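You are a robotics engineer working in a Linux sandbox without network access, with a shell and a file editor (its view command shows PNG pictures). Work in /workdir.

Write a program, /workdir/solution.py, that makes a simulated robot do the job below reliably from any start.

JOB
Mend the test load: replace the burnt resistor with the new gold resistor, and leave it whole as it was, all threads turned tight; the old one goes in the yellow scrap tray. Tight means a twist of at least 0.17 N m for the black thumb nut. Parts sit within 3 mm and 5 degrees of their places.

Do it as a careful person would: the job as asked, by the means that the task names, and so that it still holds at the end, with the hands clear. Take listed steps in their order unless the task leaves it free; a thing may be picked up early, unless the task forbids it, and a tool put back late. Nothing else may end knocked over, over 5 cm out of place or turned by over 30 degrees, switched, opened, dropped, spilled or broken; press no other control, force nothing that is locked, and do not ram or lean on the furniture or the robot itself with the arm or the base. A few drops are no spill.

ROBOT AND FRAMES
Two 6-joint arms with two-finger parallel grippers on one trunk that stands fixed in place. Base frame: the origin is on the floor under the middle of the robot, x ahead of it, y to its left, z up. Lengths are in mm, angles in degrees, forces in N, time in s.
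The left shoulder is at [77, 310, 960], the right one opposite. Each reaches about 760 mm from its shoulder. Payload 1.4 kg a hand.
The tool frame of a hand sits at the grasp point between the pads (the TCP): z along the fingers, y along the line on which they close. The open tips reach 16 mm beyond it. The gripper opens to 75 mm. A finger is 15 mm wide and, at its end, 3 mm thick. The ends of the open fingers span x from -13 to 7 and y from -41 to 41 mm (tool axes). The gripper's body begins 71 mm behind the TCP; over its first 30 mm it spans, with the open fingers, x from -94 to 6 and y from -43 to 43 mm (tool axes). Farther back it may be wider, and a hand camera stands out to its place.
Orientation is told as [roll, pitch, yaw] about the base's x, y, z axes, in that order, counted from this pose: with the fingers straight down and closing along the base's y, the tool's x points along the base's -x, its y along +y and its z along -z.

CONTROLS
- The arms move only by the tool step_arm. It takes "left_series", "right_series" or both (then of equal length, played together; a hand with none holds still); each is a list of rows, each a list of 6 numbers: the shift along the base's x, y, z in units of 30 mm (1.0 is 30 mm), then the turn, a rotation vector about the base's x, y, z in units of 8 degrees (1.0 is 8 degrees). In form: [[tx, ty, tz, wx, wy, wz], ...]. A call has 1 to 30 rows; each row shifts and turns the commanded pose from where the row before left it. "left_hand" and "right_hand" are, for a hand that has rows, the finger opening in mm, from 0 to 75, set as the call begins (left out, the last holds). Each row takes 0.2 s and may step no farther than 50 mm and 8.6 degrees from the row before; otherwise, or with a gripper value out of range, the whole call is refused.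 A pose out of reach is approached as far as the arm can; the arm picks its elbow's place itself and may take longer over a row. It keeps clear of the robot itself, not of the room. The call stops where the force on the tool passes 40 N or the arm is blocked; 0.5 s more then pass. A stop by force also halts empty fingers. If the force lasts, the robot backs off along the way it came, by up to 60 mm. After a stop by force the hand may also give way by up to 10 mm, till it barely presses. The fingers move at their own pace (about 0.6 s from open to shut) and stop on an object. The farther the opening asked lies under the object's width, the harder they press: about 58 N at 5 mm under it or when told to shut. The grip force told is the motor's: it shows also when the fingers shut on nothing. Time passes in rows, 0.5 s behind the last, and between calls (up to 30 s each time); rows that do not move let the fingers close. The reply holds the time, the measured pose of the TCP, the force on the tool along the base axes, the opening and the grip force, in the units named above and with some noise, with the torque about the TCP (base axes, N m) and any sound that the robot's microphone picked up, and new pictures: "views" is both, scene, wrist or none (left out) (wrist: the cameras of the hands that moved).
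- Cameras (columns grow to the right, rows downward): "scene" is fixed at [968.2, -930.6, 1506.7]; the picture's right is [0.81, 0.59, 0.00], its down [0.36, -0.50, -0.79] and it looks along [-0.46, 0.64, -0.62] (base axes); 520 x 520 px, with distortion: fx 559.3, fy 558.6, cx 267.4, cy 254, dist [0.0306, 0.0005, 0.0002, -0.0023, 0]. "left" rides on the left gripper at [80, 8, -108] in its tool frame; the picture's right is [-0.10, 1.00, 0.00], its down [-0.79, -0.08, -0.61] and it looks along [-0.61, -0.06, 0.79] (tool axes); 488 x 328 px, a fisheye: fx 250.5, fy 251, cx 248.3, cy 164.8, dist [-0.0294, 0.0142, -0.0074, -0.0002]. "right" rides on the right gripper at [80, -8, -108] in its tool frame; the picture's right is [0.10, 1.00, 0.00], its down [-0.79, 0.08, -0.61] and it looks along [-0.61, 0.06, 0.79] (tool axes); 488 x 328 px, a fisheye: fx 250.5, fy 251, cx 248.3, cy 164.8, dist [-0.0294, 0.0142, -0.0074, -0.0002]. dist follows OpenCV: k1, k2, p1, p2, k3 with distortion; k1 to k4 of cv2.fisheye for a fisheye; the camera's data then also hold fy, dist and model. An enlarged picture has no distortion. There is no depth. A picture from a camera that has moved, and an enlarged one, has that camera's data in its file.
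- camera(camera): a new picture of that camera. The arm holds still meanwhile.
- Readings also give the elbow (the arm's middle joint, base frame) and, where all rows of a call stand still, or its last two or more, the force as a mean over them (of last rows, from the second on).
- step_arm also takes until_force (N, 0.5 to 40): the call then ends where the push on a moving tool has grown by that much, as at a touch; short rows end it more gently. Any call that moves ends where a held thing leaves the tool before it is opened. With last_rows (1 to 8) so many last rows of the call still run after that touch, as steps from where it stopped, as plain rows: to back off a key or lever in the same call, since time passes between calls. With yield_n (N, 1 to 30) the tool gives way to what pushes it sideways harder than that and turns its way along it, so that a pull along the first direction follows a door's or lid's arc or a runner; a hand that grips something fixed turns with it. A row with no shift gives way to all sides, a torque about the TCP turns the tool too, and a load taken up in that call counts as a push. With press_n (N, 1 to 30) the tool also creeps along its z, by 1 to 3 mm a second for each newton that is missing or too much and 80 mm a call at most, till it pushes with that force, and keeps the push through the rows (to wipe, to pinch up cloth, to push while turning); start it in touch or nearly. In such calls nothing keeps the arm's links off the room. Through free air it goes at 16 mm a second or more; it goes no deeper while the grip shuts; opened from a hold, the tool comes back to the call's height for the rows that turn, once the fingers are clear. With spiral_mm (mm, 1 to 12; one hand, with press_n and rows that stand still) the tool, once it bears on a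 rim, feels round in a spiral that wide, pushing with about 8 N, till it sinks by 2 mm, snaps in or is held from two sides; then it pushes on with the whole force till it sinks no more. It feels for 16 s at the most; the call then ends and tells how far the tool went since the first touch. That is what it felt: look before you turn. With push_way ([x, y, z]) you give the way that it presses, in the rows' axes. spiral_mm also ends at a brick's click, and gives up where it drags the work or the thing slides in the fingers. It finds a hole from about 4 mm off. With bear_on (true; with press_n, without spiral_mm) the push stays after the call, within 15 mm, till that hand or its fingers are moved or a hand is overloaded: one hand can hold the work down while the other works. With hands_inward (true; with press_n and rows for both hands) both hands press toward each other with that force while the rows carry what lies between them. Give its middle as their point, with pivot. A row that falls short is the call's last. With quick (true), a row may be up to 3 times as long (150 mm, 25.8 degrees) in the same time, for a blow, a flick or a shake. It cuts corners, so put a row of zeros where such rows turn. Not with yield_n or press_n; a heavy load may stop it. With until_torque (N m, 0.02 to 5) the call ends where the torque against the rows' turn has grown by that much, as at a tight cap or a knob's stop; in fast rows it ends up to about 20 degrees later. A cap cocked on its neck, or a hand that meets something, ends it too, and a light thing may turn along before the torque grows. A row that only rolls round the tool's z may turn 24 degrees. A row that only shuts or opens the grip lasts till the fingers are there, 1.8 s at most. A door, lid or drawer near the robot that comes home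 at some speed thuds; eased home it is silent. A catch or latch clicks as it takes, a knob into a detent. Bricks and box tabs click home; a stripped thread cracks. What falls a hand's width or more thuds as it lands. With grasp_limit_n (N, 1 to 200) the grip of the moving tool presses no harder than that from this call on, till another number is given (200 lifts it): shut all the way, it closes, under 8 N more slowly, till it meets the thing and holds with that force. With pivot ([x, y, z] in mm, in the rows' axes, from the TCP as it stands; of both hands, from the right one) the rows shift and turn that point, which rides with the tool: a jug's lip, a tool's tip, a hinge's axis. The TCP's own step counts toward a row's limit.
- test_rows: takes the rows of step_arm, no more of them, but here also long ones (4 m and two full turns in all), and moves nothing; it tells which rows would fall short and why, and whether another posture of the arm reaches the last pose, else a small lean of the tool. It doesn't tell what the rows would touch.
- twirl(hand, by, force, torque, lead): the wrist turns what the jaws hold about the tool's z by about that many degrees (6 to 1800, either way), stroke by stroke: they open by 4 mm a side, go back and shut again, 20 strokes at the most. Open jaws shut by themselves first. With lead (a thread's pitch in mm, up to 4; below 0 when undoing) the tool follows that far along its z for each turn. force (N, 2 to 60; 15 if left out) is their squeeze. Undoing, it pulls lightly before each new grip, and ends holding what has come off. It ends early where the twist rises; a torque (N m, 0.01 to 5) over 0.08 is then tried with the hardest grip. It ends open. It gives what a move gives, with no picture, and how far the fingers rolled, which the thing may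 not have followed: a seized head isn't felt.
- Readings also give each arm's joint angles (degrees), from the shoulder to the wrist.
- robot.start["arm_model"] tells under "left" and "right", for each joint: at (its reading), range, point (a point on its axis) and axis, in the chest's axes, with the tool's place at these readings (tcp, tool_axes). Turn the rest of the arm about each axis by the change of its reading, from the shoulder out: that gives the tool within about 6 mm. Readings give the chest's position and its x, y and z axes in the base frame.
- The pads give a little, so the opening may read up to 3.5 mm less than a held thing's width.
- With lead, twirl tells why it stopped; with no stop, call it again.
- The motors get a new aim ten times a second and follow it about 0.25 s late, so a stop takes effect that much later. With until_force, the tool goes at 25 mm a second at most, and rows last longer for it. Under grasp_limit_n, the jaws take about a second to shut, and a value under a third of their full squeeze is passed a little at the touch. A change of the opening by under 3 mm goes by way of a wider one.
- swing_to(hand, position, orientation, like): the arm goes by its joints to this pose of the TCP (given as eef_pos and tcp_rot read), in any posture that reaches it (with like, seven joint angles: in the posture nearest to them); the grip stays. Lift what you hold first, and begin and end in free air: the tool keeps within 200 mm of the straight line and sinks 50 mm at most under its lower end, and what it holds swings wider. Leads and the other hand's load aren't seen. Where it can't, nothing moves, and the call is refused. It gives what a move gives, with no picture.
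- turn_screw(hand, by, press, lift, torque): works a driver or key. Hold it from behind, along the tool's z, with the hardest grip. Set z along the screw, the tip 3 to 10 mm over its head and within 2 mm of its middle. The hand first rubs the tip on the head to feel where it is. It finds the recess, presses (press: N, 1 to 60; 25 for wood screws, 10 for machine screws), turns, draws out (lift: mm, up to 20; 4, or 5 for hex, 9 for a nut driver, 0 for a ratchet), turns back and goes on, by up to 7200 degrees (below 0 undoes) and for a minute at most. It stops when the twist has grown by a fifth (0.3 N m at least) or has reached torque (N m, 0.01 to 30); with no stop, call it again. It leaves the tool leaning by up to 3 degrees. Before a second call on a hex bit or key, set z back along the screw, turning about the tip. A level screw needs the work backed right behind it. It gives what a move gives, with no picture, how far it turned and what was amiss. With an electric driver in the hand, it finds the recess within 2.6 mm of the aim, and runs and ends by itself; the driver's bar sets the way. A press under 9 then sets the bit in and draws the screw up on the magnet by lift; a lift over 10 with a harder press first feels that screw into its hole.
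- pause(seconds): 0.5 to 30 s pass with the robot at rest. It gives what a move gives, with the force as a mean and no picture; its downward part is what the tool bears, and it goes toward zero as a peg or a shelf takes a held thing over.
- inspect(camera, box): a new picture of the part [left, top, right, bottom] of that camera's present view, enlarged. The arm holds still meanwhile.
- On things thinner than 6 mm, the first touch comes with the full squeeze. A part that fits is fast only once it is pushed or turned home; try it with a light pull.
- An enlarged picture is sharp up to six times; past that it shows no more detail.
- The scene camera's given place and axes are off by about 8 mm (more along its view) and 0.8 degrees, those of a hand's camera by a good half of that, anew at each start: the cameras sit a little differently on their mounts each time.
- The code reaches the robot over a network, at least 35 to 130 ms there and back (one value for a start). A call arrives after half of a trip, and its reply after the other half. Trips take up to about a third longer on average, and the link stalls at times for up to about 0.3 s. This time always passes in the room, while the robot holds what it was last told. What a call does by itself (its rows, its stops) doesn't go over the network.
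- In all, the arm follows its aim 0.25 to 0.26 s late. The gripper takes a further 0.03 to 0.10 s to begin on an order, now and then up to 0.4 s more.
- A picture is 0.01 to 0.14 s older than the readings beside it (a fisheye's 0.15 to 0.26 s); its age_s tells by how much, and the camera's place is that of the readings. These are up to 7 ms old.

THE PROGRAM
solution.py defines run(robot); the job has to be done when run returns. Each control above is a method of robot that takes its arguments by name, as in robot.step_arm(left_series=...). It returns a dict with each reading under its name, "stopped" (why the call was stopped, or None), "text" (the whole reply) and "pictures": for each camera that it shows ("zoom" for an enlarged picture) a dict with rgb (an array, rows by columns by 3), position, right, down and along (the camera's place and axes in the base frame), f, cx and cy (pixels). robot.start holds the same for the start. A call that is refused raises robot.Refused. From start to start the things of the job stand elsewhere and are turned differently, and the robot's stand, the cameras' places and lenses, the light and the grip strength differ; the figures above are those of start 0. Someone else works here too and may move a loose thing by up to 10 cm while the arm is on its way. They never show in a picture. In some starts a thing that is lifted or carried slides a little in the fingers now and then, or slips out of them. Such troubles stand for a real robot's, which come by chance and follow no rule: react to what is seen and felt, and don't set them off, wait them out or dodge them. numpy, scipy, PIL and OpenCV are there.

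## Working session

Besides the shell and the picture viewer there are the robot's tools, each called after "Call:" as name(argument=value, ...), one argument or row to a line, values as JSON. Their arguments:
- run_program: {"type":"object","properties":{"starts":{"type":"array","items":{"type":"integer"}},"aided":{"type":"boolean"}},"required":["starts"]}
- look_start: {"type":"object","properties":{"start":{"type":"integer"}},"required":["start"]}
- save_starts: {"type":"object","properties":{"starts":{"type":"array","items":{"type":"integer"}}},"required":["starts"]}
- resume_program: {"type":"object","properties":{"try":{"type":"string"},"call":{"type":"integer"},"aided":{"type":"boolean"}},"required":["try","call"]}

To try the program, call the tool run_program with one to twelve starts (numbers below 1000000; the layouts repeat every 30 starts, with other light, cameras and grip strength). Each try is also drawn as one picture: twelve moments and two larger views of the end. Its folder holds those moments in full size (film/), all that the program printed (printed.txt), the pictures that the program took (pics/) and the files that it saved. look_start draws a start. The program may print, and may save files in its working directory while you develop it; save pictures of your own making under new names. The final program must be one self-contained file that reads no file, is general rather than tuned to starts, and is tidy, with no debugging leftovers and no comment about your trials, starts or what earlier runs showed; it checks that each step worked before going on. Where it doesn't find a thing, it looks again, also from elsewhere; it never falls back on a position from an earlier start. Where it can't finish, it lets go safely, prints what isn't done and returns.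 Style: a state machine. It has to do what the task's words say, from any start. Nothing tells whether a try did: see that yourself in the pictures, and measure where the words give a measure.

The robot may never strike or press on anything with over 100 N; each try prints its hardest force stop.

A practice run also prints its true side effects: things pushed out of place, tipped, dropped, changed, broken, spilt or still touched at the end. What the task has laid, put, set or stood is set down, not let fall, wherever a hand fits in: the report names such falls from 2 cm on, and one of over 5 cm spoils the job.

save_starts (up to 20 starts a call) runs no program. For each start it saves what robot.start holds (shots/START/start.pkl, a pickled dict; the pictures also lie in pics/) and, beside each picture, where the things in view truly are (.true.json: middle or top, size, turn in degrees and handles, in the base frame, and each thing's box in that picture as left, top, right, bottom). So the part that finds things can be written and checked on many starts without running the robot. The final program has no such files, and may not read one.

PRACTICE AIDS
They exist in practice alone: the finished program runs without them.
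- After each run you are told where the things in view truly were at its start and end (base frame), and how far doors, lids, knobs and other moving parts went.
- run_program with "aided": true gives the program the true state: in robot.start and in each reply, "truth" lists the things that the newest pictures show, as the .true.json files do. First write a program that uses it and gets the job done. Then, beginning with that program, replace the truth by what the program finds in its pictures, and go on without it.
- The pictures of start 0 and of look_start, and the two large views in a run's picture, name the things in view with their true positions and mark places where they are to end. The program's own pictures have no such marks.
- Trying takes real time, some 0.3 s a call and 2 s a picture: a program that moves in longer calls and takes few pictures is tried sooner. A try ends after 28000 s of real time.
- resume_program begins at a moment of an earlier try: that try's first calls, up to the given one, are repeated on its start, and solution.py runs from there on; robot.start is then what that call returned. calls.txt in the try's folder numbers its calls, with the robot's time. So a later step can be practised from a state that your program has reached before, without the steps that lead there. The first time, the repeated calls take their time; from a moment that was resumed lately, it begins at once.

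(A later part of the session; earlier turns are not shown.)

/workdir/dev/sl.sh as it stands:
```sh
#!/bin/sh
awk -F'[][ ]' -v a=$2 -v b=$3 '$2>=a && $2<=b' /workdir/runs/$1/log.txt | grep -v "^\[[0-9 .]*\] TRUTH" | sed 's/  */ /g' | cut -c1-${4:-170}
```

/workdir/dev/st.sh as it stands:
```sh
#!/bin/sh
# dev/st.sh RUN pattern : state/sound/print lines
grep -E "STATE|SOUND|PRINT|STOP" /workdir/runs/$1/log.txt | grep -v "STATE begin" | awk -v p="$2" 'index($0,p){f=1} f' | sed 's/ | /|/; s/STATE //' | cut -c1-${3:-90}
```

```bash
cd /workdir && sh dev/sl.sh 015_start4 359 417 190; cat dev/an33.py
```

```text
[359 591.2] grasp.shut at [-81. 502.7 18.1] [60. 22. -0.] err [-0.2 -0.7 0. -0.2 0. -0.1] F [1.2 0.5 1.5] M [0. 0.03 0.02] w 17.0 34.1
[359 591.2] STATE lift | fit the new resistor tries 0.5
[360 592.2] lift.feel at [-81. 503.6 22.4] [60. 22. -0.] err [-0.2 0.2 1.7 -0.2 0.2 0. ] F [-0.9 -2.1 -0.7] M [ 0.04 -0.02 -0.03] w 17.0 33.7
[361 593.2] lift.feel at [-80.9 503.5 24.6] [60. 22. -0.] err [-0.1 0.2 1.3 -0.3 0.2 -0.1] F [-0.7 -0.9 -1. ] M [-0.01 -0.03 0.01] w 17.0 33.6
[362 594.2] lift.feel at [-81.2 502.7 26.8] [60. 22. -0.] err [-0.4 -0.6 0.8 -0.4 0.3 -0.1] F [-0.3 -0.2 -1.3] M [-0.02 0. 0.02] w 17.0 33.9
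[363 595.6] lift.go at [-81.5 501.6 39.4] [60. 22. -0.] err [-0.3 -1.1 0.6 0. 0. -0.1] F [ 0.4 0.7 -1.7] M [ 0.05 0.01 -0.04] w 17.0 34.0
[363 595.6] STATE carry | fit the new resistor tries 0.5
[364 595.6] fit RESISTOR [-82.77 498.75 23.57] [-0.83 1.24 59.46] d [-1.22 -3.71 2.21] sup 0.77 95
[365 602.5] STOP stopped in row 25 (left hand): the held thing left the tool; the commanded pose is now the measured one
[365 602.5] PRINT Could not fit the new resistor: the arm was stopped: stopped in row 25 (left hand): the held thing left the tool; the commanded pose is now the measured one
[365 602.5] STATE recover | fit the new resistor tries 1.5
[366 603.5] recover.relax at [ 2.9 -0.6 56.1] [ 0. 23. 0.] err [-0. 0.1 -0.1 0. 0. 0. ] F [ 1.7 -0.3 0.2] M [0.03 0.04 0. ] w 0.0 23.9
[367 604.5] recover.relax at [ 2.9 -0.6 56.1] [ 0. 23. 0.] err [0. 0. 0. 0. 0. 0.] F [ 1.4 -0.8 0.1] M [ 0.04 -0.01 0.03] w 0.0 24.2
[368 605.7] recover.open at [ 2.9 -0.7 56.1] [ 0. 23. 0.] err [-0. -0.1 0. 0. -0. -0.1] F [ 0. 0.4 -0.8] M [0.02 0. 0.02] w 13.8 0.1
[369 607.7] recover.go at [ 2.3 1.2 105.8] [-0. 23. 0.] err [-0.5 1.9 -0.2 0.2 0.1 -0.1] F [ 0.4 -0.6 -2.1] M [ 0.03 -0.03 0.04] w 13.8 0.1
[369 607.7] STATE begin | fit the new resistor tries 1.5
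[369 607.7] STATE put_in | fit the new resistor tries 1.75
[370 609.9] travel.go at [-54.4 11.5 131. ] [-17. 8. -0.] err [-1.7 -3.1 0.7 -0. 0.1 -0.3] F [-6.3 2.1 -1.7] M [ 0.03 -0.04 0. ] w 13.8 0.1
[371 609.9] fit case12 [-1.64 -2.65 0.15] [-0.01 0.33 -0.43] d [-1.64 -2.65 0.15] sup 0.98 503
[372 609.9] fit BLOCK [-5.37 9.49 37.61] [-1.72 1.07 5.96] d [-5.43 10.22 -2.67] sup 0.2 24
[373 609.9] fit BLOCK [-4.09 11.51 29.03] [-12.53 -6.24 -18.1 ] d [ -4.15 12.25 -11.26] sup 0.56 84
[373 609.9] fit RESISTOR [-2.67 12.45 27.15] [-10.96 8.38 162.04] d [ 0.98 -0.37 -1.7 ] sup 0.23 36
[374 612.2] travel.go at [-51.9 14.8 157.3] [-16. 16. 0.] err [ 0.9 0.2 -2.7 0.2 0. 0. ] F [ 4.3 -1.9 -0.4] M [-0.03 0.01 0. ] w 13.8 0.0
[376 612.2] fit BLOCK [12.82 12.01 8.46] [-11.5 5.73 -15.21] d [ 0.02 -1.56 0.46] sup 0.71 45
[376 612.2] fit RESISTOR [17.43 22.72 14.66] [ 75.87 -10.24 -14.14] d [ 0.86 -0.58 -1.45] sup 0.62 60
[376 612.2] fit BLOCK [17.86 11.52 2.11] [ 0.94 -3.75 -15.61] d [-0.98 -0.82 2.11] sup 0.02 24
[376 612.2] fit BLOCK [ 3.42 11.96 17.78] [-18.65 -1.18 -17.17] d [-3.34 -2.82 1.78] sup 0.68 86
[376 612.2] fit RESISTOR [-0.12 6.12 30.88] [-104.7 11.77 -16.3 ] d [-0.88 0.02 0.5 ] sup 0.95 94
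[376 612.2] fit BLOCK [-2.93 14.02 25.48] [-12.96 4.62 -16.1 ] d [ 5.42 -3.79 -10.52] sup 0.77 96
[376 612.2] fit RESISTOR [ 3.75 24.99 28.95] [ 75.85 -13.37 -12.21] d [ 2.93 -0.49 -3.93] sup 0.74 125
[376 612.2] fit BLOCK [-15.23 17.69 49.74] [ -3.64 -2.74 -16.73] d [ 7.48 -3.01 -5.26] sup 0.34 75
[376 612.2] fit RESISTOR [-14.27 27.41 58.49] [ 71.42 -13.25 -11.73] d [-1.55 0.02 2.06] sup 0.08 36
[377 616.4] travel.go at [-101.1 240.2 190.3] [-0. 16. 0.] err [-1.1 0.2 0.3 0.1 0.1 -0.4] F [-2.5 -1.1 -1.7] M [ 0.04 -0.04 0.04] w 0.0 0.1
[378 616.4] STATE plan_hold | fit the new resistor tries 1.75
[378 616.4] STATE approach | fit the new resistor tries 1.75
[379 622.6] travel.go at [ 0.2 16.1 85.1] [-106. -11. 3.] err [-0.8 -0.8 -1.2 -0. -0. -0.2] F [-4.4 3.2 -0.3] M [-0.07 -0.04 0.05] w 72.1 0.0
[380 622.6] fit BLOCK [ 3.64 23.81 25.85] [ 77.01 -14.89 -12.09] d [-0.11 -1.18 -3.1 ] sup 0.86 92
[380 622.6] fit RESISTOR [-2.26 5.92 29.04] [ 15.17 118.26 114.88] d [0.14 0.95 1.2 ] sup 0.1 41
[381 622.6] fit BLOCK [ 3.4 23.89 26.38] [ 77.61 -13.81 -13.69] d [-0.35 -1.1 -2.56] sup 0.85 92
[381 622.6] fit RESISTOR [-2.23 4.26 28.49] [ 10.3 110.95 120.49] d [ 0.48 -0.83 0.93] sup 0.23 48
[381 622.6] PRINT Could not fit the new resistor: the new resistor does not show where it should be
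[381 622.6] STATE recover | fit the new resistor tries 2.75
[382 624.1] recover.relax at [ 0.4 15.8 85.3] [-106. -11. 3.] err [ 0.2 -0.3 0.2 -0. -0.1 0.1] F [-2. 1.7 -0.3] M [ 0.03 -0.02 0.02] w 72.1 0.1
[383 625.9] recover.go at [ 0.1 15.3 131.8] [-106. 1. 3.] err [-0.3 -0.5 1.8 -0.1 0.1 0.2] F [-5.4 1.3 -1.2] M [ 0. -0.02 0.04] w 72.1 0.0
[383 625.9] STATE begin | fit the new resistor tries 2.75
[383 625.9] STATE put_in | fit the new resistor tries 3.0
[384 630.5] travel.go at [-48.2 38.2 117.1] [-13. 8. 0.] err [ 1.6 0.7 -1.8 0.2 0.1 0.2] F [ 5.6 -0.6 0.7] M [ 0.01 0.01 -0.04] w 72.1 0.0
[385 630.5] fit case12 [1.63 2.76 0.07] [-0.01 -0.25 0.44] d [1.63 2.76 0.07] sup 0.98 410
[386 630.5] fit BLOCK [ 3.84 21.83 25.73] [ 71.17 -12.97 -13.26] d [ 0.08 -3.16 -3.22] sup 0.65 92
[386 630.5] fit RESISTOR [ 4.76 21.7 24.83] [ 72.87 -15.86 -10.98] d [ 0.93 -0.14 -0.89] sup 0.79 122
[387 634.0] travel.go at [-99.2 238.9 192.2] [-0. 16. 0.] err [ 0.8 -1.1 2.2 0.3 0. -0.1] F [-1.2 -0.3 -1.7] M [ 0.05 -0.06 0.01] w 0.0 42.5
[388 634.0] STATE plan_hold | fit the new resistor tries 3.0
[388 634.0] STATE approach | fit the new resistor tries 3.0
[389 639.1] travel.go at [ 0.2 14.5 86.4] [75. 24. -6.] err [-1.4 -0.4 1.2 0.1 -0. -0.3] F [-5.2 1.5 -1.2] M [-0.06 0.02 -0.03] w 72.1 0.1
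[390 639.1] fit BLOCK [ 3.22 23.18 24.4 ] [ 68.35 -13.17 -11.89] d [-1.54 1.48 -0.43] sup 0.59 97
[390 639.1] fit RESISTOR [ 1.88 21.07 23.87] [ 60.73 -10.14 -12.8 ] d [-1.2 -1.18 1.33] sup 0.52 100
[391 641.0] approach.go at [ 2. 18. 59.5] [75. 11. -3.] err [ 1.8 1.7 0.9 -0.4 -0.3 -0.1] F [ 3.6 -1.3 -0.4] M [0.01 0.01 0.03] w 72.1 0.0
[392 642.8] approach.settle at [ 0.1 16.9 51.8] [75. 11. -2.] err [ 0. 0.6 -0.8 -0.3 0.2 -0. ] F [-5.2 1.5 -0.3] M [ 0.03 -0.02 0.01] w 72.1 0.0
[393 642.8] fit BLOCK [ 2.59 22.09 24.74] [ 65.39 -13.57 -12.3 ] d [0.71 1.02 0.88] sup 0.64 100
[393 642.8] fit RESISTOR [ 1.5 21.87 22.21] [ 59.59 -6.33 -12.4 ] d [-0.93 0.8 -0.72] sup 0.47 106
[393 642.8] STATE grasp | fit the new resistor tries 3.0
[394 645.0] grasp.settle at [ 1.1 16.6 50.4] [77. 10. 0.] err [ 0.5 -0.7 -0.7 -0.1 -0.2 0.1] F [ 3.5 -0.8 1.1] M [0.05 0.03 0. ] w 72.1 0.1
[395 646.8] grasp.settle at [ 0.2 17.2 50.8] [77. 10. 1.] err [-0.3 -0.2 -0.3 0.2 -0.1 -0. ] F [ 0.5 -1.2 1. ] M [ 0.02 -0.03 0.05] w 72.1 0.1
[396 647.8] grasp.feel at [ 0.7 16.9 44.1] [77. 10. 1.] err [ 0.3 -0.5 -1.3 0.1 -0.1 -0. ] F [-0.7 0.6 1.5] M [0.01 0.02 0.02] w 72.1 0.1
[397 648.8] grasp.feel at [ 1. 17.5 40. ] [77. 10. 1.] err [ 0.6 0.2 0.3 0.1 -0.1 0.1] F [-0.4 0.1 0.6] M [ 0.01 -0.01 -0.02] w 72.1 0.1
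[398 649.8] grasp.feel at [ 0.6 17.1 33.4] [77. 10. 1.] err [ 0.2 -0.2 -0.6 0.2 0. 0. ] F [-1.2 0. 2.3] M [0.02 0.01 0.05] w 72.1 0.1
[399 652.2] grasp.shut at [-3.8 17.5 31.4] [76. 10. 2.] err [-4.1 0.2 -2.6 0. 1. -0.3] F [ 4. -1.6 1.3] M [ 0.04 -0.01 0.04] w 56.3 37.5
[399 652.2] STATE lift | fit the new resistor tries 3.0
[400 653.2] lift.feel at [-3.1 17.9 35.3] [76. 10. 2.] err [-3.5 0.6 -1.4 -0. 0.9 -0.3] F [ 0.6 -0.9 -2.5] M [0. 0. 0.05] w 56.3 37.5
[401 654.2] lift.feel at [-2.1 18. 39. ] [76. 10. 1.] err [-2.5 0.7 -0.4 -0.1 0.5 -0.3] F [ 2. -1.1 -0.8] M [-0.01 0.02 0.06] w 56.2 37.6
[402 655.2] lift.feel at [-1.1 17.4 41.8] [76. 10. 1.] err [-1.5 0.2 -0.2 -0.2 0.2 -0.3] F [-3. 0.3 -2. ] M [-0.03 0. 0.03] w 56.2 37.6
[403 656.4] lift.go at [-1.5 17.9 52.7] [76. 10. 1.] err [-0.4 0.5 -1.1 -0. -0. -0. ] F [-0.1 0.2 -1.8] M [ 0.02 -0.05 0.02] w 56.2 37.6
[403 656.4] STATE carry | fit the new resistor tries 3.0
[404 656.4] fit RESISTOR [ 0.5 21.28 46.38] [ 59.19 -11.81 -10.64] d [-3.42 -1. 2.85] sup 0.39 101
[405 656.4] fit RESISTOR [ 0.75 21.25 46.35] [ 58.85 -12.47 -10.79] d [-3.18 -1.02 2.81] sup 0.4 94
[406 663.0] travel.go at [-57.8 507.3 41.6] [150. -30. 1.] err [-2.2 2.1 -1.9 0. 0.3 0.1] F [-0.5 -0.3 0.6] M [ 0.01 0.03 -0.01] w 56.2 37.2
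[406 663.0] STATE set_down | fit the new resistor tries 3.0
[407 663.0] fit RESISTOR [-54.97 506.94 32.39] [17.84 6.38 62.01] d [-0.65 -3.14 1.3 ] sup 0.38 100
[408 663.0] fit RESISTOR [-55.69 509.13 36.02] [28.76 0.47 63.7 ] d [-1.38 -0.95 4.94] sup 0.57 83
[408 663.0] PRINT Could not fit the new resistor: a pose on the way is out of reach
[408 663.0] STATE recover | fit the new resistor tries 4.0
[409 664.5] recover.relax at [-57.7 507.3 40.9] [150. -30. 1.] err [ 0.1 -0. -0.7 0. 0.2 -0. ] F [ 1.3 2.1 -0.6] M [0. 0. 0.02] w 56.2 36.7
[410 665.5] recover.feel at [-58.1 506.4 43.5] [150. -30. 1.] err [-0.2 -0.9 -1.4 -0.1 0.3 -0. ] F [-0.2 0.4 -2.2] M [ 0. -0.03 0. ] w 56.2 37.0
[411 666.5] recover.feel at [-57.6 507.4 50.2] [150. -30. 1.] err [ 0.3 0.1 2. 0. 0.2 -0. ] F [-0.5 -1.5 -1.4] M [ 0.04 -0.01 -0.01] w 56.2 37.0
[412 667.5] recover.feel at [-58.2 506.6 51.6] [150. -30. 1.] err [-0.3 -0.7 0.1 -0.1 0.3 0. ] F [-0.8 -1.6 -1.2] M [ 0.01 -0.03 0.04] w 56.2 37.4
[413 668.5] recover.feel at [-58.3 506. 54.8] [150. -30. 1.] err [-0.4 -1.3 -0. -0. 0.3 -0.1] F [ 0.2 -0.8 -2.1] M [ 0.01 -0.02 0. ] w 56.2 38.2
[413 668.5] STATE carry | fit the new resistor tries 4.0
[414 668.5] fit RESISTOR [-56.59 507.8 49.47] [30.3 0.2 63.82] d [ 0.46 -0.22 0.54] sup 0.59 86
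[416 677.0] travel.go at [-99.3 239.6 189.5] [-0. 16. 0.] err [ 0.7 -0.4 -0.5 0.3 0. -0.2] F [3.5 1.2 0.3] M [-0.01 0.03 0.02] w 55.6 34.3
[417 677.0] PRINT Could not fit the new resistor: there is no place to put the new resistor
[417 677.0] STATE recover | fit the new resistor tries 5.0
import sys,re; sys.path.insert(0,'/workdir/dev')
from lib import *
d=sys.argv[1]; a,b=int(sys.argv[2]),int(sys.argv[3]); key=sys.argv[4]
D=pickle.load(open('/workdir/runs/'+d+'/dbg.pkl','rb'))
last=None
for v in D['views']:
    if a<=v['n']<=b and v['truth']:
        T={t['name']:t for t in v['truth']}
        s=[(t['name'][:14],t.get('centre'),t.get('yaw'),t.get('tilt')) for t in v['truth'] if key in t['name']]
        if s!=last: print(v['n'],s)
        last=s
```

```bash
cd /workdir && sh dev/sl.sh 015_start13 308 345 170 | head -70; python dev/an33.py 015_start13 300 510 "gold res" | cut -c1-260
```

```text
[308 521.5] grasp.settle at [ 21.6 194.1 42.2] [51. 22. -0.] err [ 0. 0.3 0.6 -0.2 -0. -0.2] F [ 0.3 -0.4 1.2] M [0.02 0.01 0.02] w 32.1 0.1
[309 522.5] grasp.feel at [ 21.9 194.2 35.9] [51. 22. -0.] err [ 0.3 0.3 -0.7 -0.1 -0. -0.1] F [1.4 0.3 2.1] M [0.01 0.04 0. ] w 32.1 0.0
[310 523.5] grasp.feel at [ 21.6 193.9 31.5] [51. 22. -0.] err [ 0.1 -0. 0. -0.1 0.1 -0.2] F [-0.2 -0.6 2.2] M [0.03 0.05 0. ] w 32.1 0.1
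[311 524.5] grasp.feel at [ 21.8 193.6 26.1] [51. 22. -0.] err [ 0.2 -0.3 -0.2 -0.1 0.1 -0.2] F [-0.6 -0.2 1. ] M [ 0.04 0.05 -0.01] w 32.1 0.0
[312 526.9] grasp.shut at [ 21.5 192.9 25.4] [51. 22. -0.] err [-0.1 -1. -0.9 -0.1 0.1 -0.3] F [ 0.1 -1.2 1.8] M [-0.04 0.01 0.03] w 17.3 34.4
[312 526.9] STATE lift | fit the new resistor tries 0.25
[313 527.9] lift.feel at [ 21.7 193.5 28.9] [51. 22. 0.] err [ 0.2 -0.4 -0. -0.1 0.2 -0.2] F [ 0.8 -0.7 -2.5] M [ 0.02 -0.01 0.02] w 17.3 34.4
[314 528.9] lift.feel at [ 22.1 193. 31.8] [51. 22. 0.] err [ 0.6 -0.9 0.2 -0. 0.1 -0.2] F [ 0.6 0.6 -1.8] M [ 0. -0.02 -0.05] w 17.3 33.9
[315 529.9] lift.feel at [ 22.1 193.6 34.6] [51. 22. 0.] err [ 0.5 -0.4 0.3 -0.1 0.2 -0.1] F [-0.2 -0.1 -2.7] M [-0.01 -0.01 0.01] w 17.3 34.0
[316 531.3] lift.go at [ 21.9 193.1 47.4] [51. 22. 0.] err [-0.2 -0.4 0.8 0. -0. -0.1] F [ 0.5 0.2 -2.2] M [-0.03 -0.03 0.04] w 17.3 34.8
[316 531.3] STATE carry | fit the new resistor tries 0.25
[317 531.3] fit RESISTOR [ 22.03 192.85 30.19] [-1.38 1.15 51.12] d [ 0.1 -1.28 0.19] sup 0.81 106
[318 533.7] STOP stopped in row 8 (left hand): the held thing left the tool; the commanded pose is now the measured one
[318 533.7] PRINT Could not fit the new resistor: the arm was stopped: stopped in row 8 (left hand): the held thing left the tool; the commanded pose is now the measured 
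[318 533.7] STATE recover | fit the new resistor tries 1.25
[319 534.7] recover.relax at [ 16.9 130.9 95.4] [35. 22. -0.] err [-0.1 1.2 -0.3 0. -0. 0.1] F [ 3. -0.7 -0.1] M [0.04 0.03 0. ] w 0.0 29.5
[320 535.7] recover.relax at [ 16.3 132.2 95.1] [35. 22. 0.] err [-0.6 1.4 -0.3 0. 0.1 0.1] F [ 3.5 -2.3 1.6] M [-0.02 0.04 0. ] w 0.0 30.0
[321 536.9] recover.open at [ 16.2 132.1 95.2] [35. 22. 0.] err [-0.7 1.3 -0.2 0. 0.1 0. ] F [-0.5 0.4 -1.1] M [0. 0.03 0. ] w 14.1 0.1
[322 538.5] recover.go at [ 15.2 133.8 129.4] [35. 22. 0.] err [-1. 1.7 -0.6 -0. -0. 0.2] F [-0.2 -0.6 -2. ] M [-0.02 -0.03 0.01] w 14.1 0.1
[322 538.5] STATE begin | fit the new resistor tries 1.25
[322 538.5] STATE put_in | fit the new resistor tries 1.5
[323 541.6] travel.go at [-38.9 147.8 166.8] [-14. 16. 0.] err [-1.3 2.7 -0.7 0.1 0.3 0. ] F [ 3.7 -1.4 0.6] M [ 0.03 -0.01 -0.01] w 14.1 0.1
[324 541.6] fit BLOCK [ 18.39 126.04 78.31] [-1.22 1.33 40.25] d [ 2.58 -5.49 0.77] sup 0.03 4
[325 541.6] fit BLOCK [ 14.92 151.24 71.06] [-4.29 -5.68 16.27] d [-0.89 19.7 -6.48] sup 0.09 17
[326 543.4] travel.go at [-38.1 145.4 158.9] [-14. 16. -0.] err [-0.6 0.4 -1.1 0. 0.1 -0.1] F [0.5 0.4 2.5] M [ 0.02 0.05 -0.08] w 14.1 0.0
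[328 543.4] fit BLOCK [ 38.24 177.17 1.94] [ 1.62 -0.46 49.84] d [ 3.07 -0.41 -6.06] sup 0.74 105
[328 543.4] fit RESISTOR [ 48.21 170.43 5.28] [-65.56 -33.21 42.29] d [ 2.59 -0.35 -3.69] sup 0.26 95
[328 543.4] fit BLOCK [ 38.85 177.21 0.88] [ 2.73 -0.15 49.95] d [-2.41 -0.35 0.88] sup 0.67 102
[328 543.4] fit RESISTOR [ 47.87 170.21 5.26] [-65.82 -30.17 42.69] d [ 1.54 -0.52 -2.46] sup 0.3 93
[329 543.4] fit BLOCK [ -45.91 -162.65 12.15] [-2.12 0.94 75.14] d [ 5.13 -3.07 4.15] sup 0.11 22
[329 543.4] fit BLOCK [ -42.68 -177.43 2.92] [-8.98 3.95 74.6 ] d [ 5.31 -5.91 2.92] sup 0.06 15
[330 546.1] travel.go at [-86.9 164.2 162.2] [-13. 8. -0.] err [-3.3 1.7 2.2 -0.1 0.3 0.2] F [-3.9 -0.1 -2.5] M [ 0.02 -0.03 -0.03] w 14.1 0.0
[332 546.1] fit BLOCK [ 38.63 179.07 2.12] [-0.71 -0.93 50.03] d [ 4.63 -1.93 -5.88] sup 0.69 91
[332 546.1] fit RESISTOR [ 48.8 172.19 6.98] [-73.27 -38.14 40.66] d [ 2.94 -0.74 -2.55] sup 0.33 117
[332 546.1] fit BLOCK [ 40.1 179.13 -0.16] [ 2.39 -0.3 50.53] d [-0.71 -1.51 -0.16] sup 0.76 92
[332 546.1] fit RESISTOR [ 48.16 172.51 7.35] [-69.91 -37.85 41.36] d [ 0.55 -0.24 0.61] sup 0.46 101
[333 549.3] travel.go at [-100.6 242.2 190.4] [ 1. 16. 0.] err [-0.7 2. 0.3 0.3 -0.4 0.9] F [ 1.9 -0.7 1.4] M [-0.03 -0.01 0. ] w 0.0 9.5
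[334 549.3] STATE plan_hold | fit the new resistor tries 1.5
[334 549.3] PRINT Could not fit the new resistor: there is no way to take hold of the new resistor
[334 549.3] STATE recover | fit the new resistor tries 2.5
[335 550.8] recover.relax at [-101. 242.9 190.9] [ 1. 16. 0.] err [-0.4 0.8 0.5 -0. -0. 0.2] F [ 1.6 -0.1 0.1] M [ 0.02 -0.03 -0.01] w 0.0 9.6
[336 552.0] recover.open at [-101.5 243.2 190.5] [ 1. 16. 0.] err [-0.9 1. 0.2 -0. 0.1 0.2] F [ 3.4 -0.9 0.9] M [-0.01 -0.01 0.04] w 14.0 0.0
[337 553.0] recover.go at [-104.8 244.1 191.1] [ 1. 16. 0.] err [-3.2 0.9 0.6 -0. 0.3 0.3] F [ 3.6 -0.8 2.1] M [-0.04 -0.04 0.01] w 14.0 0.0
[337 553.0] STATE begin | fit the new resistor tries 2.5
[337 553.0] STATE put_in | fit the new resistor tries 2.75
[338 555.5] travel.go at [ -8.4 180.8 98.9] [-8. 8. 0.] err [-2.1 0.7 1.5 0.2 0.3 -0.1] F [-4. 1.5 0.5] M [ 0.03 -0.02 0.05] w 14.0 0.0
[339 555.5] fit BLOCK [ 48.84 170.35 8.16] [-74.21 -35.95 40.46] d [ 0.68 -2.16 0.81] sup 0.54 83
[339 555.5] fit RESISTOR [ 48.3 170.24 8.87] [-75.29 -35.12 40.53] d [-0.38 -0.27 1.73] sup 0.43 117
[340 555.5] fit BLOCK [ 44.51 170.39 15.28] [-84.75 -40.47 37.73] d [-3.65 -2.12 7.92] sup 0.85 97
[340 555.5] fit RESISTOR [ 45.1 169.98 13.13] [-75.59 -36.68 40.05] d [ 0.8 -0.65 0.62] sup 0.52 102
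[341 558.6] travel.go at [-100.8 240.5 189.7] [-0. 16. 0.] err [-0.8 0.4 -0.3 0.3 0.1 0.1] F [2.4 0.3 1.3] M [ 0. -0.03 0.02] w 0.1 9.6
[342 558.6] STATE plan_hold | fit the new resistor tries 2.75
[342 558.6] STATE approach | fit the new resistor tries 2.75
[343 562.3] travel.go at [ 39.4 177.2 72.1] [-41. 32. 2.] err [ 1.1 1.8 -0.3 -0.1 -0.3 0.2] F [-3.7 -0.3 0.2] M [0.04 0.03 0.08] w 71.7 0.1
[344 562.3] fit BLOCK [ 44.52 172.39 14.95] [-74.69 -33.92 40.97] d [-0.59 2.41 1.82] sup 0.64 101
[344 562.3] fit RESISTOR [ 43.24 173.46 16.69] [-75.75 -33.78 40.7 ] d [-1.09 0.92 2.76] sup 0.36 120
[345 562.3] fit BLOCK [ 44.44 171.88 14.85] [-75.36 -32.42 40.8 ] d [-0.67 1.91 1.72] sup 0.64 101
[345 562.3] fit RESISTOR [ 43.19 173.02 16.6 ] [-75.8 -33.56 40.69] d [-0.97 0.94 3.1 ] sup 0.36 115
[345 562.3] PRINT Could not fit the new resistor: the new resistor does not show where it should be
[345 562.3] STATE recover | fit the new resistor tries 3.75
300 [('gold resistor', [460.0, 91.0, 826.0], -90.0, 0), ('gold resistor', [480.0, 242.0, 818.0], -38.0, 0), ('gold resistor', [460.0, 7.0, 826.0], -90.0, 0)]
317 [('gold resistor', [460.0, 91.0, 826.0], -90.0, 0), ('gold resistor', [480.0, 242.0, 839.0], -38.0, 0), ('gold resistor', [460.0, 7.0, 826.0], -90.0, 0)]
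324 [('gold resistor', [460.0, 91.0, 826.0], -90.0, 0), ('gold resistor', [495.0, 228.0, 817.0], 157.0, 90), ('gold resistor', [460.0, 7.0, 826.0], -90.0, 0)]
374 [('gold resistor', [460.0, 91.0, 826.0], -90.0, 0), ('gold resistor', [495.0, 229.0, 839.0], 165.0, 90), ('gold resistor', [460.0, 7.0, 826.0], -90.0, 0)]
376 [('gold resistor', [460.0, 91.0, 826.0], -90.0, 0), ('gold resistor', [389.0, 241.0, 844.0], 70.0, 151), ('gold resistor', [460.0, 7.0, 826.0], -90.0, 0)]
387 [('gold resistor', [460.0, 91.0, 826.0], -90.0, 0), ('gold resistor', [387.0, 237.0, 818.0], 70.0, 180), ('gold resistor', [460.0, 7.0, 826.0], -90.0, 0)]
```

```bash
cd /workdir && sh dev/sl.sh 015_start8 425 466 170 | grep -v "settle\|feel"; python dev/an33.py 015_start8 420 570 "cover" | cut -c1-260
```

```text
[425 687.8] fit case12 [-0.74 -0.13 0.47] [0.32 0.05 0.21] d [-0.74 -0.13 0.47] sup 0.98 298
[426 687.8] fit SINK [ 2.05 0.05 34.07] [-0.82 -1.28 -0.67] d [ 2.32 1.44 -3.42] sup 0.55 166
[426 687.8] STATE finish | fit the heat sink tries 0.5
[426 687.8] STATE begin | fit the cover tries 0
[426 687.8] STATE put_in | fit the cover tries 0.25
[427 691.8] travel.go at [-48. 320.1 93.9] [25. 8. 0.] err [ 0.8 1.4 1.7 0.6 -0.2 0.2] F [-2.8 -1.8 0.5] M [ 0.01 -0.03 -0.04] w 53.7 0.0
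[428 691.8] fit COVER [ 1.38 340.68 0.62] [0.05 0.18 0.09] d [ 0.39 -1.33 -1.58] sup 0.91 383
[428 691.8] STATE approach | fit the cover tries 0.25
[429 694.9] travel.go at [ 0.7 339.5 66.2] [ 0. 22. 0.] err [-0.7 -1.2 0.5 0.2 -0.1 0.1] F [1.3 0.1 2.2] M [-0.02 0.07 0.01] w 71.7 0.1
[430 694.9] fit COVER [ 9.18 339.6 2.12] [-0.06 -0.08 -7.81] d [ 7.77 -1.07 1.51] sup 0.13 63
[431 694.9] fit COVER [ 13.4 321.79 -3.26] [-0.44 -0.82 -0.11] d [ 11.99 -18.88 -3.87] sup 0.2 109
[431 694.9] PRINT Could not fit the cover: the cover does not show where it should be
[431 694.9] STATE recover | fit the cover tries 1.25
[432 697.0] recover.relax at [ -0.5 338.8 66. ] [ 0. 22. 0.] err [-1.2 -0.7 -0.2 0. -0.1 0. ] F [2.8 2.1 0.1] M [-0.03 0.02 0.05] w 71.7 0.1
[433 698.8] recover.go at [ -0.2 338.2 118.2] [-0. 23. 0.] err [ 0.2 -0.7 2.1 0.2 -0.3 -0.1] F [-0.5 -1.2 -1.1] M [ 0.03 -0.02 -0.01] w 71.7 0.0
[433 698.8] STATE begin | fit the cover tries 1.25
[433 698.8] STATE put_in | fit the cover tries 1.5
[434 701.5] travel.go at [-50.8 316.3 91. ] [25. 8. 0.] err [-2.3 -1.1 0.4 -0.1 0.3 -0.2] F [-0.5 -1.8 0.8] M [ 0.01 -0.03 -0.04] w 71.7 0.0
[435 701.5] fit COVER [ 7.24 345.8 0.95] [-0.33 -0.65 -0.97] d [5.83 5.12 0.34] sup 0.17 93
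[436 701.5] fit COVER [ 7.42 345.92 0.16] [-0.15 -1.38 -1.02] d [ 6.01 5.25 -0.46] sup 0.2 98
[437 704.5] travel.go at [-48.9 316.4 162.8] [25. 8. 0.] err [-0.4 -1.1 2.8 0.3 0.1 0.1] F [-1.2 -0.3 -1.9] M [-0.03 -0.02 -0.02] w 71.7 0.0
[439 704.5] fit COVER [ 60.74 367.54 1.36] [ 0.11 0.13 -0.83] d [12.74 6.54 -6.64] sup 0.99 404
[439 704.5] fit COVER [ 60.74 367.54 1.36] [ 0.11 0.13 -0.83] d [6.74 4.03 1.36] sup 0.99 404
[439 704.5] STATE approach | fit the cover tries 1.5
[440 708.6] travel.go at [ 62.9 367.9 68.5] [-1. 23. 0.] err [ 2. 0.3 2. 0.3 -0.5 0.2] F [-3.5 -3.4 -1.1] M [0. 0.07 0.04] w 71.7 0.1
[441 708.6] fit COVER [ 60.59 369.54 1.7 ] [ 0.03 -0.13 -0.96] d [-0.17 2.01 0.34] sup 0.98 412
[442 710.2] approach.go at [ 60.7 368.3 46. ] [-1. 23. -0.] err [ 0. -1.2 0.6 -0. -0.5 0. ] F [-2.6 -2. 1. ] M [0. 0.02 0.01] w 71.7 0.0
[444 712.1] fit COVER [ 60.23 369.77 1.56] [ 0.01 -0.18 -0.94] d [-0.34 0.24 -0.14] sup 0.98 373
[444 712.1] STATE grasp | fit the cover tries 1.5
[450 720.6] grasp.shut at [ 60. 369.6 15.9] [-1. 22. -0.] err [-0.2 0.1 -1.1 -0.1 -0.1 -0.2] F [0.9 0. 0. ] M [ 0.09 -0.02 0.02] w 55.6 38.0
[450 720.6] STATE lift | fit the cover tries 1.5
[454 725.2] lift.go at [ 58. 368.1 37.6] [-1. 22. -0.] err [-1.1 -1. 0. -0.2 0.5 -0.2] F [-0.7 0. -3.1] M [ 0.02 -0.05 -0.02] w 55.6 37.8
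[454 725.2] STATE carry | fit the cover tries 1.5
[455 725.2] fit COVER [ 58.52 368.28 23.78] [-0.2 0.12 -1.25] d [0.49 0.1 0.52] sup 0.98 334
[456 729.7] STOP stopped in row 17 (left hand): the held thing left the tool; the commanded pose is now the measured one
[456 729.7] PRINT Could not fit the cover: the arm was stopped: stopped in row 17 (left hand): the held thing left the tool; the commanded pose is now the measured one
[456 729.7] STATE recover | fit the cover tries 2.5
[457 730.7] recover.relax at [ 5.4 31.7 97.1] [-0. 21. 0.] err [-0.3 -0.8 0.1 0.1 -0. -0.1] F [ 0.7 0.3 -0.9] M [0.02 0. 0.03] w 0.3 0.1
[458 731.8] recover.relax at [ 6. 30.6 97.8] [-0. 22. 0.] err [ 0.5 -1.1 0.7 -0. -0.1 -0.3] F [-1.1 0. 0.5] M [0. 0.04 0.03] w 0.3 0.1
[459 733.4] recover.go at [ 6. 27.8 130.6] [-1. 22. 0.] err [-0. -2.8 0.6 -0.1 -0.2 -0.5] F [ 0.3 0.5 -2.4] M [-0.03 0.01 0.03] w 0.3 0.0
[459 733.4] STATE begin | fit the cover tries 2.5
[459 733.4] STATE put_in | fit the cover tries 2.75
[460 735.9] travel.go at [-46. 51.1 174.5] [-23. 8. -0.] err [-1. -0.1 0.6 -0.4 0. -0.5] F [-3.3 0.1 -1.4] M [-0.01 -0.03 0.06] w 0.3 0.0
[461 735.9] fit case12 [-0.87 0.09 -0.1 ] [ 0.22 -0.06 0.06] d [-0.87 0.09 -0.1 ] sup 0.97 201
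[462 735.9] fit COVER [-3.24 28.23 84.27] [-0.26 -0.38 0.56] d [-9.22 -2.34 0.41] sup 0.13 84
[463 735.9] fit COVER [-8.44 27.89 86.39] [ 1.31 -0.58 0.54] d [-14.42 -2.68 2.54] sup 0.24 107
[464 738.7] travel.go at [-45.6 48.9 159.2] [-23. 8. -0.] err [-0.6 -2.3 -0.8 -0.2 -0.2 -0.5] F [ 4.2 -0.3 1.6] M [ 0.01 0.01 -0.04] w 0.3 0.1
[466 738.7] fit COVER [ 38.47 129.04 19.21] [-3.54 -1.12 16.15] d [ 3.57 -1.26 11.21] sup 0.14 113
[466 738.7] fit COVER [ 38.02 134.62 7.21] [-0.81 -0.45 8.65] d [-2.32 3.21 7.21] sup 0.21 76
425 [('red vented cov', [410.0, 491.0, 812.0], -90.0, 0)]
430 [('red vented cov', [457.0, 512.0, 812.0], -91.0, 0)]
431 [('red vented cov', [469.0, 518.0, 812.0], -91.0, 0)]
455 [('red vented cov', [467.0, 517.0, 833.0], -91.0, 1)]
461 [('red vented cov', [429.0, 296.0, 849.0], -89.0, 20)]
```

```bash
cd /workdir && grep -h "STOP" runs/014_start*/log.txt | cut -c1-100; for s in 3 7; do sh dev/st.sh 014_start$s "" 100 | grep -B2 -A3 STOP; done; cat dev/sh.py; python dev/sh.py 015_start13 3 480 1.2 328 332 339 340 344 345
```

```text
[566 886.7] STOP stopped in row 2 (left hand): the held thing left the tool; the commanded pose is n
[284 485.4] STOP stopped in row 7 (left hand): the held thing left the tool; the commanded pose is n
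[565 885.6] PRINT Could not fit the left thumb nut: the fingers lost the nut
[565 885.6] recover|fit the left thumb nut tries 1.5
[566 886.7] STOP stopped in row 2 (left hand): the held thing left the tool; the commanded pose is n
[566 886.7] PRINT Could not fit the left thumb nut: the arm was stopped: stopped in row 2 (left hand
[566 886.7] recover|fit the left thumb nut tries 2.5
[568 889.5] put_in|fit the left thumb nut tries 2.75
[277 477.9] SOUND pop|['heard: pop']
[283 483.6] carry|put the burnt resistor in the scrap tray tries 0.25
[284 485.4] STOP stopped in row 7 (left hand): the held thing left the tool; the commanded pose is n
[284 485.4] PRINT Could not put the burnt resistor in the scrap tray: the arm was stopped: stopped i
[284 485.4] recover|put the burnt resistor in the scrap tray tries 1.25
[288 490.2] scrap|put the burnt resistor in the scrap tray tries 1.5
import sys; sys.path.insert(0,'/workdir/dev')
from lib import *
R=Run(sys.argv[1]); cols=int(sys.argv[2]); sz=int(sys.argv[3]); gain=float(sys.argv[4])
ns=[int(x) for x in sys.argv[5:]]
ns=[n for n in ns if n in R.views]
mont([R.over(n,2 if R.view(n).image.shape[0]<400 else 1,gain=gain) for n in ns],cols,(sz,int(sz*.8)),'tmp/a.jpg',ns)
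```

View /workdir/tmp/a.jpg

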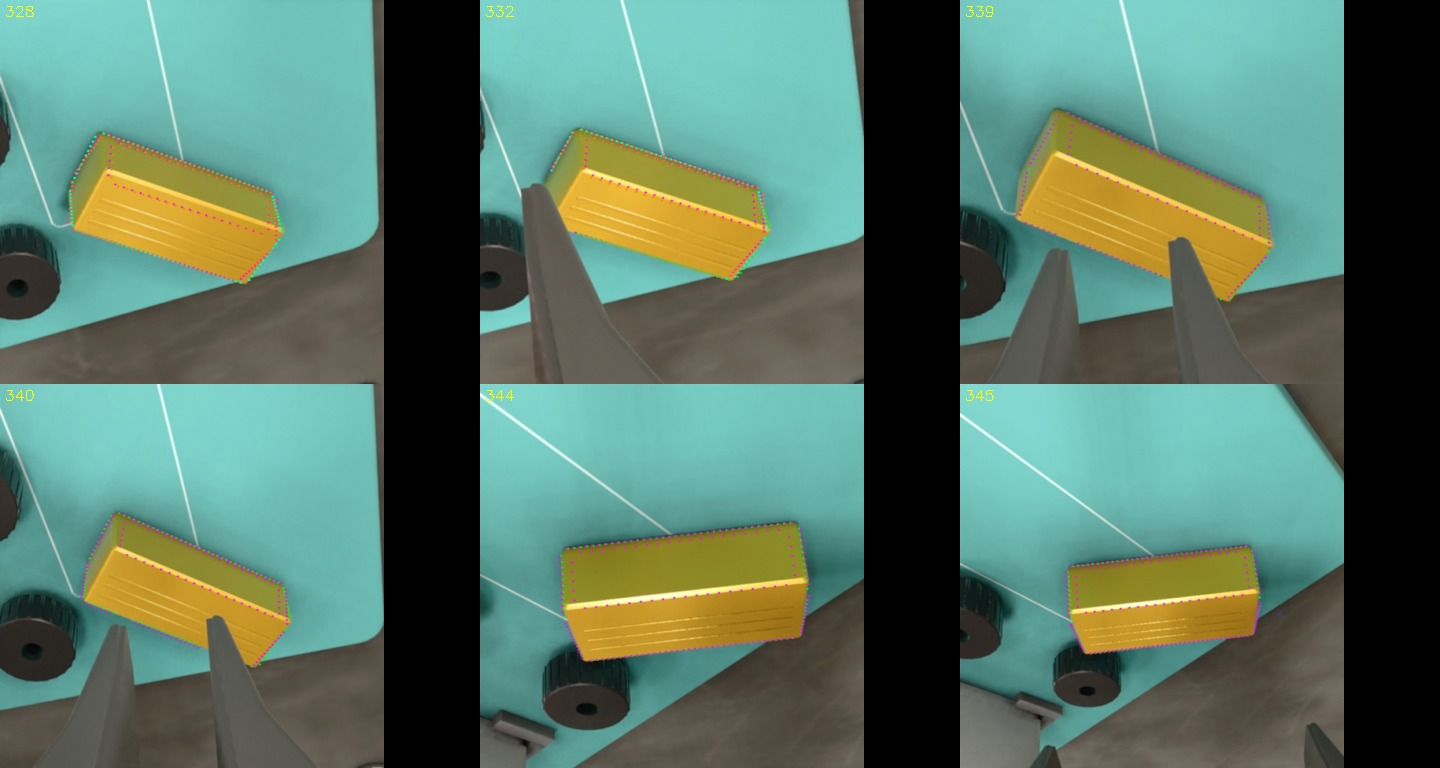

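```bash
cd /workdir && python dev/an33.py 015_start18 1 260 "gold res" | sed "s/('gold resistor', \[510.0, [0-9.]*, 826.0\], -90.0, 0)//g" | cut -c1-100; grep -E "fit RESISTOR|STATE (lay|set_down|let_go|grasp)" runs/015_start18/log.txt | sed 's/  */ /g' | cut -c1-120 | head -48
```

```text
3 [, ('gold resistor', [513.0, 357.0, 809.0], 142.0, 90), ]
22 [, ('gold resistor', [513.0, 357.0, 809.0], 142.0, 90)]
41 [, ('gold resistor', [513.0, 356.0, 828.0], -135.0, 91)]
42 [, ('gold resistor', [513.0, 356.0, 828.0], -134.0, 91)]
44 [, ('gold resistor', [501.0, 275.0, 850.0], -31.0, 171)]
58 [, ('gold resistor', [502.0, 275.0, 818.0], -29.0, 180)]
117 [, ('gold resistor', [502.0, 275.0, 818.0], -29.0, 180), ]
120 [, ('gold resistor', [502.0, 275.0, 818.0], -29.0, 180)]
148 [, ('gold resistor', [502.0, 275.0, 818.0], -29.0, 180), ]
151 [, ('gold resistor', [502.0, 275.0, 818.0], -29.0, 180)]
[20 27.0] STATE lay_face_up | find the new resistor and lay it face up tries 0.25
[23 31.3] fit RESISTOR [ -1.63 265.32 13.93] [76.22 12.4 3.48] d [0.1 0.35 0. ] sup 0.05 17
[23 31.3] fit RESISTOR [ 7.13 269.19 4.48] [89.03 3.74 7.95] d [-0.43 0.09 2.44] sup 0.77 134
[27 41.1] fit RESISTOR [ 0.78 270.44 11.1 ] [92.28 7.58 4.9 ] d [-0.24 -0.08 0.63] sup 0.93 135
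[30 44.8] fit RESISTOR [ 1.08 272.33 10.55] [91.53 7.07 5.95] d [-0.01 -0.23 1.15] sup 0.93 133
[30 44.8] STATE grasp | find the new resistor and lay it face up tries 0.25
[41 59.2] fit RESISTOR [ 1.78 270.23 28.38] [92.45 7.89 5.28] d [ 0.35 -0.69 -1.09] sup 0.34 93
[42 59.2] fit RESISTOR [ 0.44 270.76 26.2 ] [101.69 7.33 6.79] d [-0.99 -0.15 -3.27] sup 0.46 57
[43 65.4] STATE set_down | find the new resistor and lay it face up tries 0.25
[44 65.4] fit RESISTOR [ -0.82 172.77 41.3 ] [11.84 6.57 57.86] d [1.19 0.46 0.71] sup 0.49 94
[53 75.4] STATE let_go | find the new resistor and lay it face up tries 0.25
[56 79.5] STATE lay_face_up | find the new resistor and lay it face up tries 0.5
[59 82.8] fit RESISTOR [-15.75 181.94 16.74] [71.5 42.63 49.37] d [-1.12 0.07 1.34] sup 0.61 98
[59 82.8] fit RESISTOR [ 6.69 172.63 4.23] [-54.45 -32.18 55.03] d [ 0.13 -0.09 -1.65] sup 0.22 102
[63 89.7] fit RESISTOR [ -3.52 173.41 8.27] [-8.34 -5.65 60.83] d [-2.02 1.22 0.5 ] sup 0.66 127
[63 89.7] STATE lay_face_up | find the new resistor and lay it face up tries 0.75
[66 92.7] fit RESISTOR [-15.57 180.42 16.55] [71.53 42.34 49.51] d [-0.68 0.09 0.69] sup 0.56 96
[66 92.7] fit RESISTOR [-15.56 180.41 16.53] [71.54 42.34 49.52] d [-0.7 0.09 0.72] sup 0.56 96
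[70 99.8] fit RESISTOR [ -3.26 173.51 8.18] [-8.29 -5.66 60.85] d [-2.05 1.24 0.56] sup 0.66 127
[70 99.8] STATE lay_face_up | find the new resistor and lay it face up tries 1.0
[73 102.9] fit RESISTOR [-15.77 181.01 16.7 ] [71.42 42.36 49.46] d [-0.78 0.09 0.84] sup 0.59 97
[73 102.9] fit RESISTOR [-15.78 181.01 16.71] [71.42 42.35 49.49] d [-0.75 0.13 0.82] sup 0.59 97
[77 109.9] fit RESISTOR [ -3.37 173.46 7.98] [-8.37 -5.56 60.75] d [-2.04 1.21 0.48] sup 0.68 128
[77 109.9] STATE lay_face_up | find the new resistor and lay it face up tries 1.25
[80 113.0] fit RESISTOR [-15.59 180.17 17. ] [71.37 42.26 49.35] d [-0.72 0.11 0.75] sup 0.59 97
[80 113.0] fit RESISTOR [ 6.77 170.92 5.33] [-55.32 -32.83 54.57] d [-0.12 0.07 -0.82] sup 0.24 102
[84 120.0] fit RESISTOR [ -3.31 173.5 8.02] [-8.32 -5.62 60.78] d [-2. 1.21 0.43] sup 0.66 127
[84 120.0] STATE lay_face_up | find the new resistor and lay it face up tries 1.5
[87 123.1] fit RESISTOR [-15.49 182.22 16.58] [71.44 42.48 49.67] d [-0.73 0.08 0.76] sup 0.59 97
[87 123.1] fit RESISTOR [ 6.89 173.25 4.86] [-55.05 -32.41 54.91] d [-0.47 0.04 -0.3 ] sup 0.18 99
[91 130.3] fit RESISTOR [ -3.11 173.72 8.35] [-8.28 -5.71 60.9 ] d [-2.01 1.22 0.47] sup 0.64 126
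[91 130.3] STATE lay_face_up | find the new resistor and lay it face up tries 1.75
[94 133.4] fit RESISTOR [-15.63 181.52 16.42] [71.47 42.41 49.6 ] d [-0.69 0.09 0.7 ] sup 0.59 97
[94 133.4] fit RESISTOR [ 6.92 172.32 4.41] [-55.02 -33.39 54.72] d [-0.04 -0.03 -0.98] sup 0.24 103
[98 140.8] fit RESISTOR [ -3.37 173.27 8.59] [-8.31 -5.74 60.92] d [-2.05 1.22 0.52] sup 0.6 124
[98 140.8] STATE lay_face_up | find the new resistor and lay it face up tries 2.0
[101 143.9] fit RESISTOR [-15.73 181.48 16.6 ] [71.51 42.46 49.47] d [-1.16 0.07 1.36] sup 0.59 97
[101 143.9] fit RESISTOR [-15.77 181.49 16.67] [71.47 42.43 49.51] d [-0.76 0.08 0.81] sup 0.61 98
[105 151.2] fit RESISTOR [ -3.19 173.35 8.31] [-8.34 -5.64 60.8 ] d [-1.96 1.2 0.39] sup 0.64 126
[105 151.2] STATE lay_face_up | find the new resistor and lay it face up tries 2.25
[108 154.3] fit RESISTOR [ -1.64 173.11 8.76] [-29.17 -14.72 58.95] d [ 0.19 -0.21 0.38] sup 0.41 70
[108 154.3] fit RESISTOR [-15.6 180.83 16.54] [71.45 42.39 49.48] d [-0.8 0.09 0.85] sup 0.56 96
[112 161.7] fit RESISTOR [ -3.45 173.33 8.36] [ 6.43 -9.59 -118.74] d [-1.97 1.21 0.41] sup 0.64 126
[112 161.7] STATE lay_face_up | find the new resistor and lay it face up tries 2.5
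[115 164.8] fit RESISTOR [ -1.85 173.3 8.76] [-28.35 -15.57 59.22] d [ 0.03 -0.07 0.56] sup 0.39 72
[115 164.8] fit RESISTOR [ -1.82 173.27 8.65] [-28.51 -15.2 59.14] d [ 0.04 -0.1 0.5 ] sup 0.39 74
[118 167.7] fit RESISTOR [-15.31 179.24 16.55] [71.11 41.95 49.9 ] d [-0.76 -0.13 0.51] sup 0.5 93
[118 167.7] fit RESISTOR [-15.17 179.21 16.35] [71.26 42. 49.95] d [-0.99 -0.12 0.8 ] sup 0.47 92
```

```bash
cd /workdir && for s in 0 7 25 24; do echo == $s; grep -E "STATE finish" runs/015_start$s/log.txt | sed 's/STATE finish | //; s/ tries / t/; s/the //g' | awk '{printf "%s; ", $0}' | sed 's/\[[0-9]* //g'; echo; done; sh dev/sl.sh 015_start16 318 326 150 | grep -v "go at\|relax"
```

```text
== 0
2.2] move right hand out of way t0.25; 5.2] find case t0.25; 20.8] calibrate hand and camera t0.25; 34.9] find scrap tray t0.25; 44.0] find new resistor and lay it face up t0.25; 205.8] take off left thumb nut t0.5; 424.2] take off right thumb nut t0.5; 472.4] take off cover t0.5; 476.4] find burnt resistor t0.25; 530.5] take out heat sink t0.5; 533.7] read labels t0.25; 579.9] put burnt resistor in scrap tray t0.5; 630.0] fit new resistor t0.5; 693.4] fit heat sink t0.5; 803.2] fit cover t0.75; 1032.9] fit left thumb nut t0.5; 1302.4] fit right thumb nut t0.5; 1304.7] take hand clear t0.25; 
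== 7
2.2] move right hand out of way t0.25; 4.2] find case t0.25; 19.6] calibrate hand and camera t0.25; 22.3] find scrap tray t0.25; 26.2] find new resistor and lay it face up t0.25; 181.5] take off left thumb nut t0.5; 354.4] take off right thumb nut t0.5; 402.1] take off cover t0.5; 406.0] find burnt resistor t0.25; 458.6] take out heat sink t0.5; 462.3] read labels t0.25; 511.9] put burnt resistor in scrap tray t0.5; 668.5] fit new resistor t1.0; 727.6] fit heat sink t0.5; 784.8] fit cover t0.5; 1007.5] fit left thumb nut t0.5; 1245.5] fit right thumb nut t0.5; 1247.8] take hand clear t0.25; 
== 25
0] move right hand out of way t0.25; 1.4] find case t0.25; 16.7] calibrate hand and camera t0.25; 31.0] find scrap tray t0.25; 33.8] find new resistor and lay it face up t0.25; 203.6] take off left thumb nut t0.5; 390.6] take off right thumb nut t0.5; 437.9] take off cover t0.5; 441.6] find burnt resistor t0.25; 489.4] take out heat sink t0.5; 492.4] read labels t0.25; 538.8] put burnt resistor in scrap tray t0.5; 630.8] fit new resistor t0.75; 909.1] fit heat sink t1.5; 976.4] fit cover t1.75; 1206.4] fit left thumb nut t0.5; 1444.8] fit right thumb nut t0.5; 1447.0] take hand clear t0.25; 
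== 24
1.9] move right hand out of way t0.25; 3.8] find case t0.25; 18.4] calibrate hand and camera t0.25; 31.2] find scrap tray t0.25; 33.9] find new resistor and lay it face up t0.25; 191.4] take off left thumb nut t0.5; 385.9] take off right thumb nut t0.5; 430.0] take off cover t0.5; 434.2] find burnt resistor t0.25; 482.5] take out heat sink t0.5; 485.4] read labels t0.25; 533.3] put burnt resistor in scrap tray t0.5; 573.6] fit new resistor t0.5; 640.5] fit heat sink t0.5; 717.0] fit cover t0.5; 930.7] fit left thumb nut t0.5; 1203.4] fit right thumb nut t0.5; 1206.0] take hand clear t0.25; 
[318 528.5] fit BLOCK [ 94.28 -34.39 3.89] [ 6.8 9.67 38.92] d [-0.92 -2.06 2.19] sup 0.57 101
[318 528.5] fit RESISTOR [ 96.22 -35.47 2.24] [ 2.66 7.84 39.95] d [ 1.93 -1.08 -1.65] sup 0.87 158
[320 532.5] STATE plan_hold | fit the new resistor tries 0.25
[320 532.5] PRINT Could not fit the new resistor: there is no way to take hold of the new resistor
[320 532.5] STATE recover | fit the new resistor tries 1.25
[322 535.0] STATE begin | fit the new resistor tries 1.25
[322 535.0] STATE put_in | fit the new resistor tries 1.5
[324 538.5] fit BLOCK [ 97.54 -34.78 1.11] [ 2.33 8.89 38.44] d [ 1.32 0.69 -1.13] sup 0.57 98
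[324 538.5] fit RESISTOR [ 97.17 -34.47 1.49] [ 2.62 7.64 40.07] d [-0.37 0.31 0.38] sup 0.85 157
[326 542.4] STATE plan_hold | fit the new resistor tries 1.5
[326 542.4] PRINT Could not fit the new resistor: there is no way to take hold of the new resistor
[326 542.4] STATE recover | fit the new resistor tries 2.5
```

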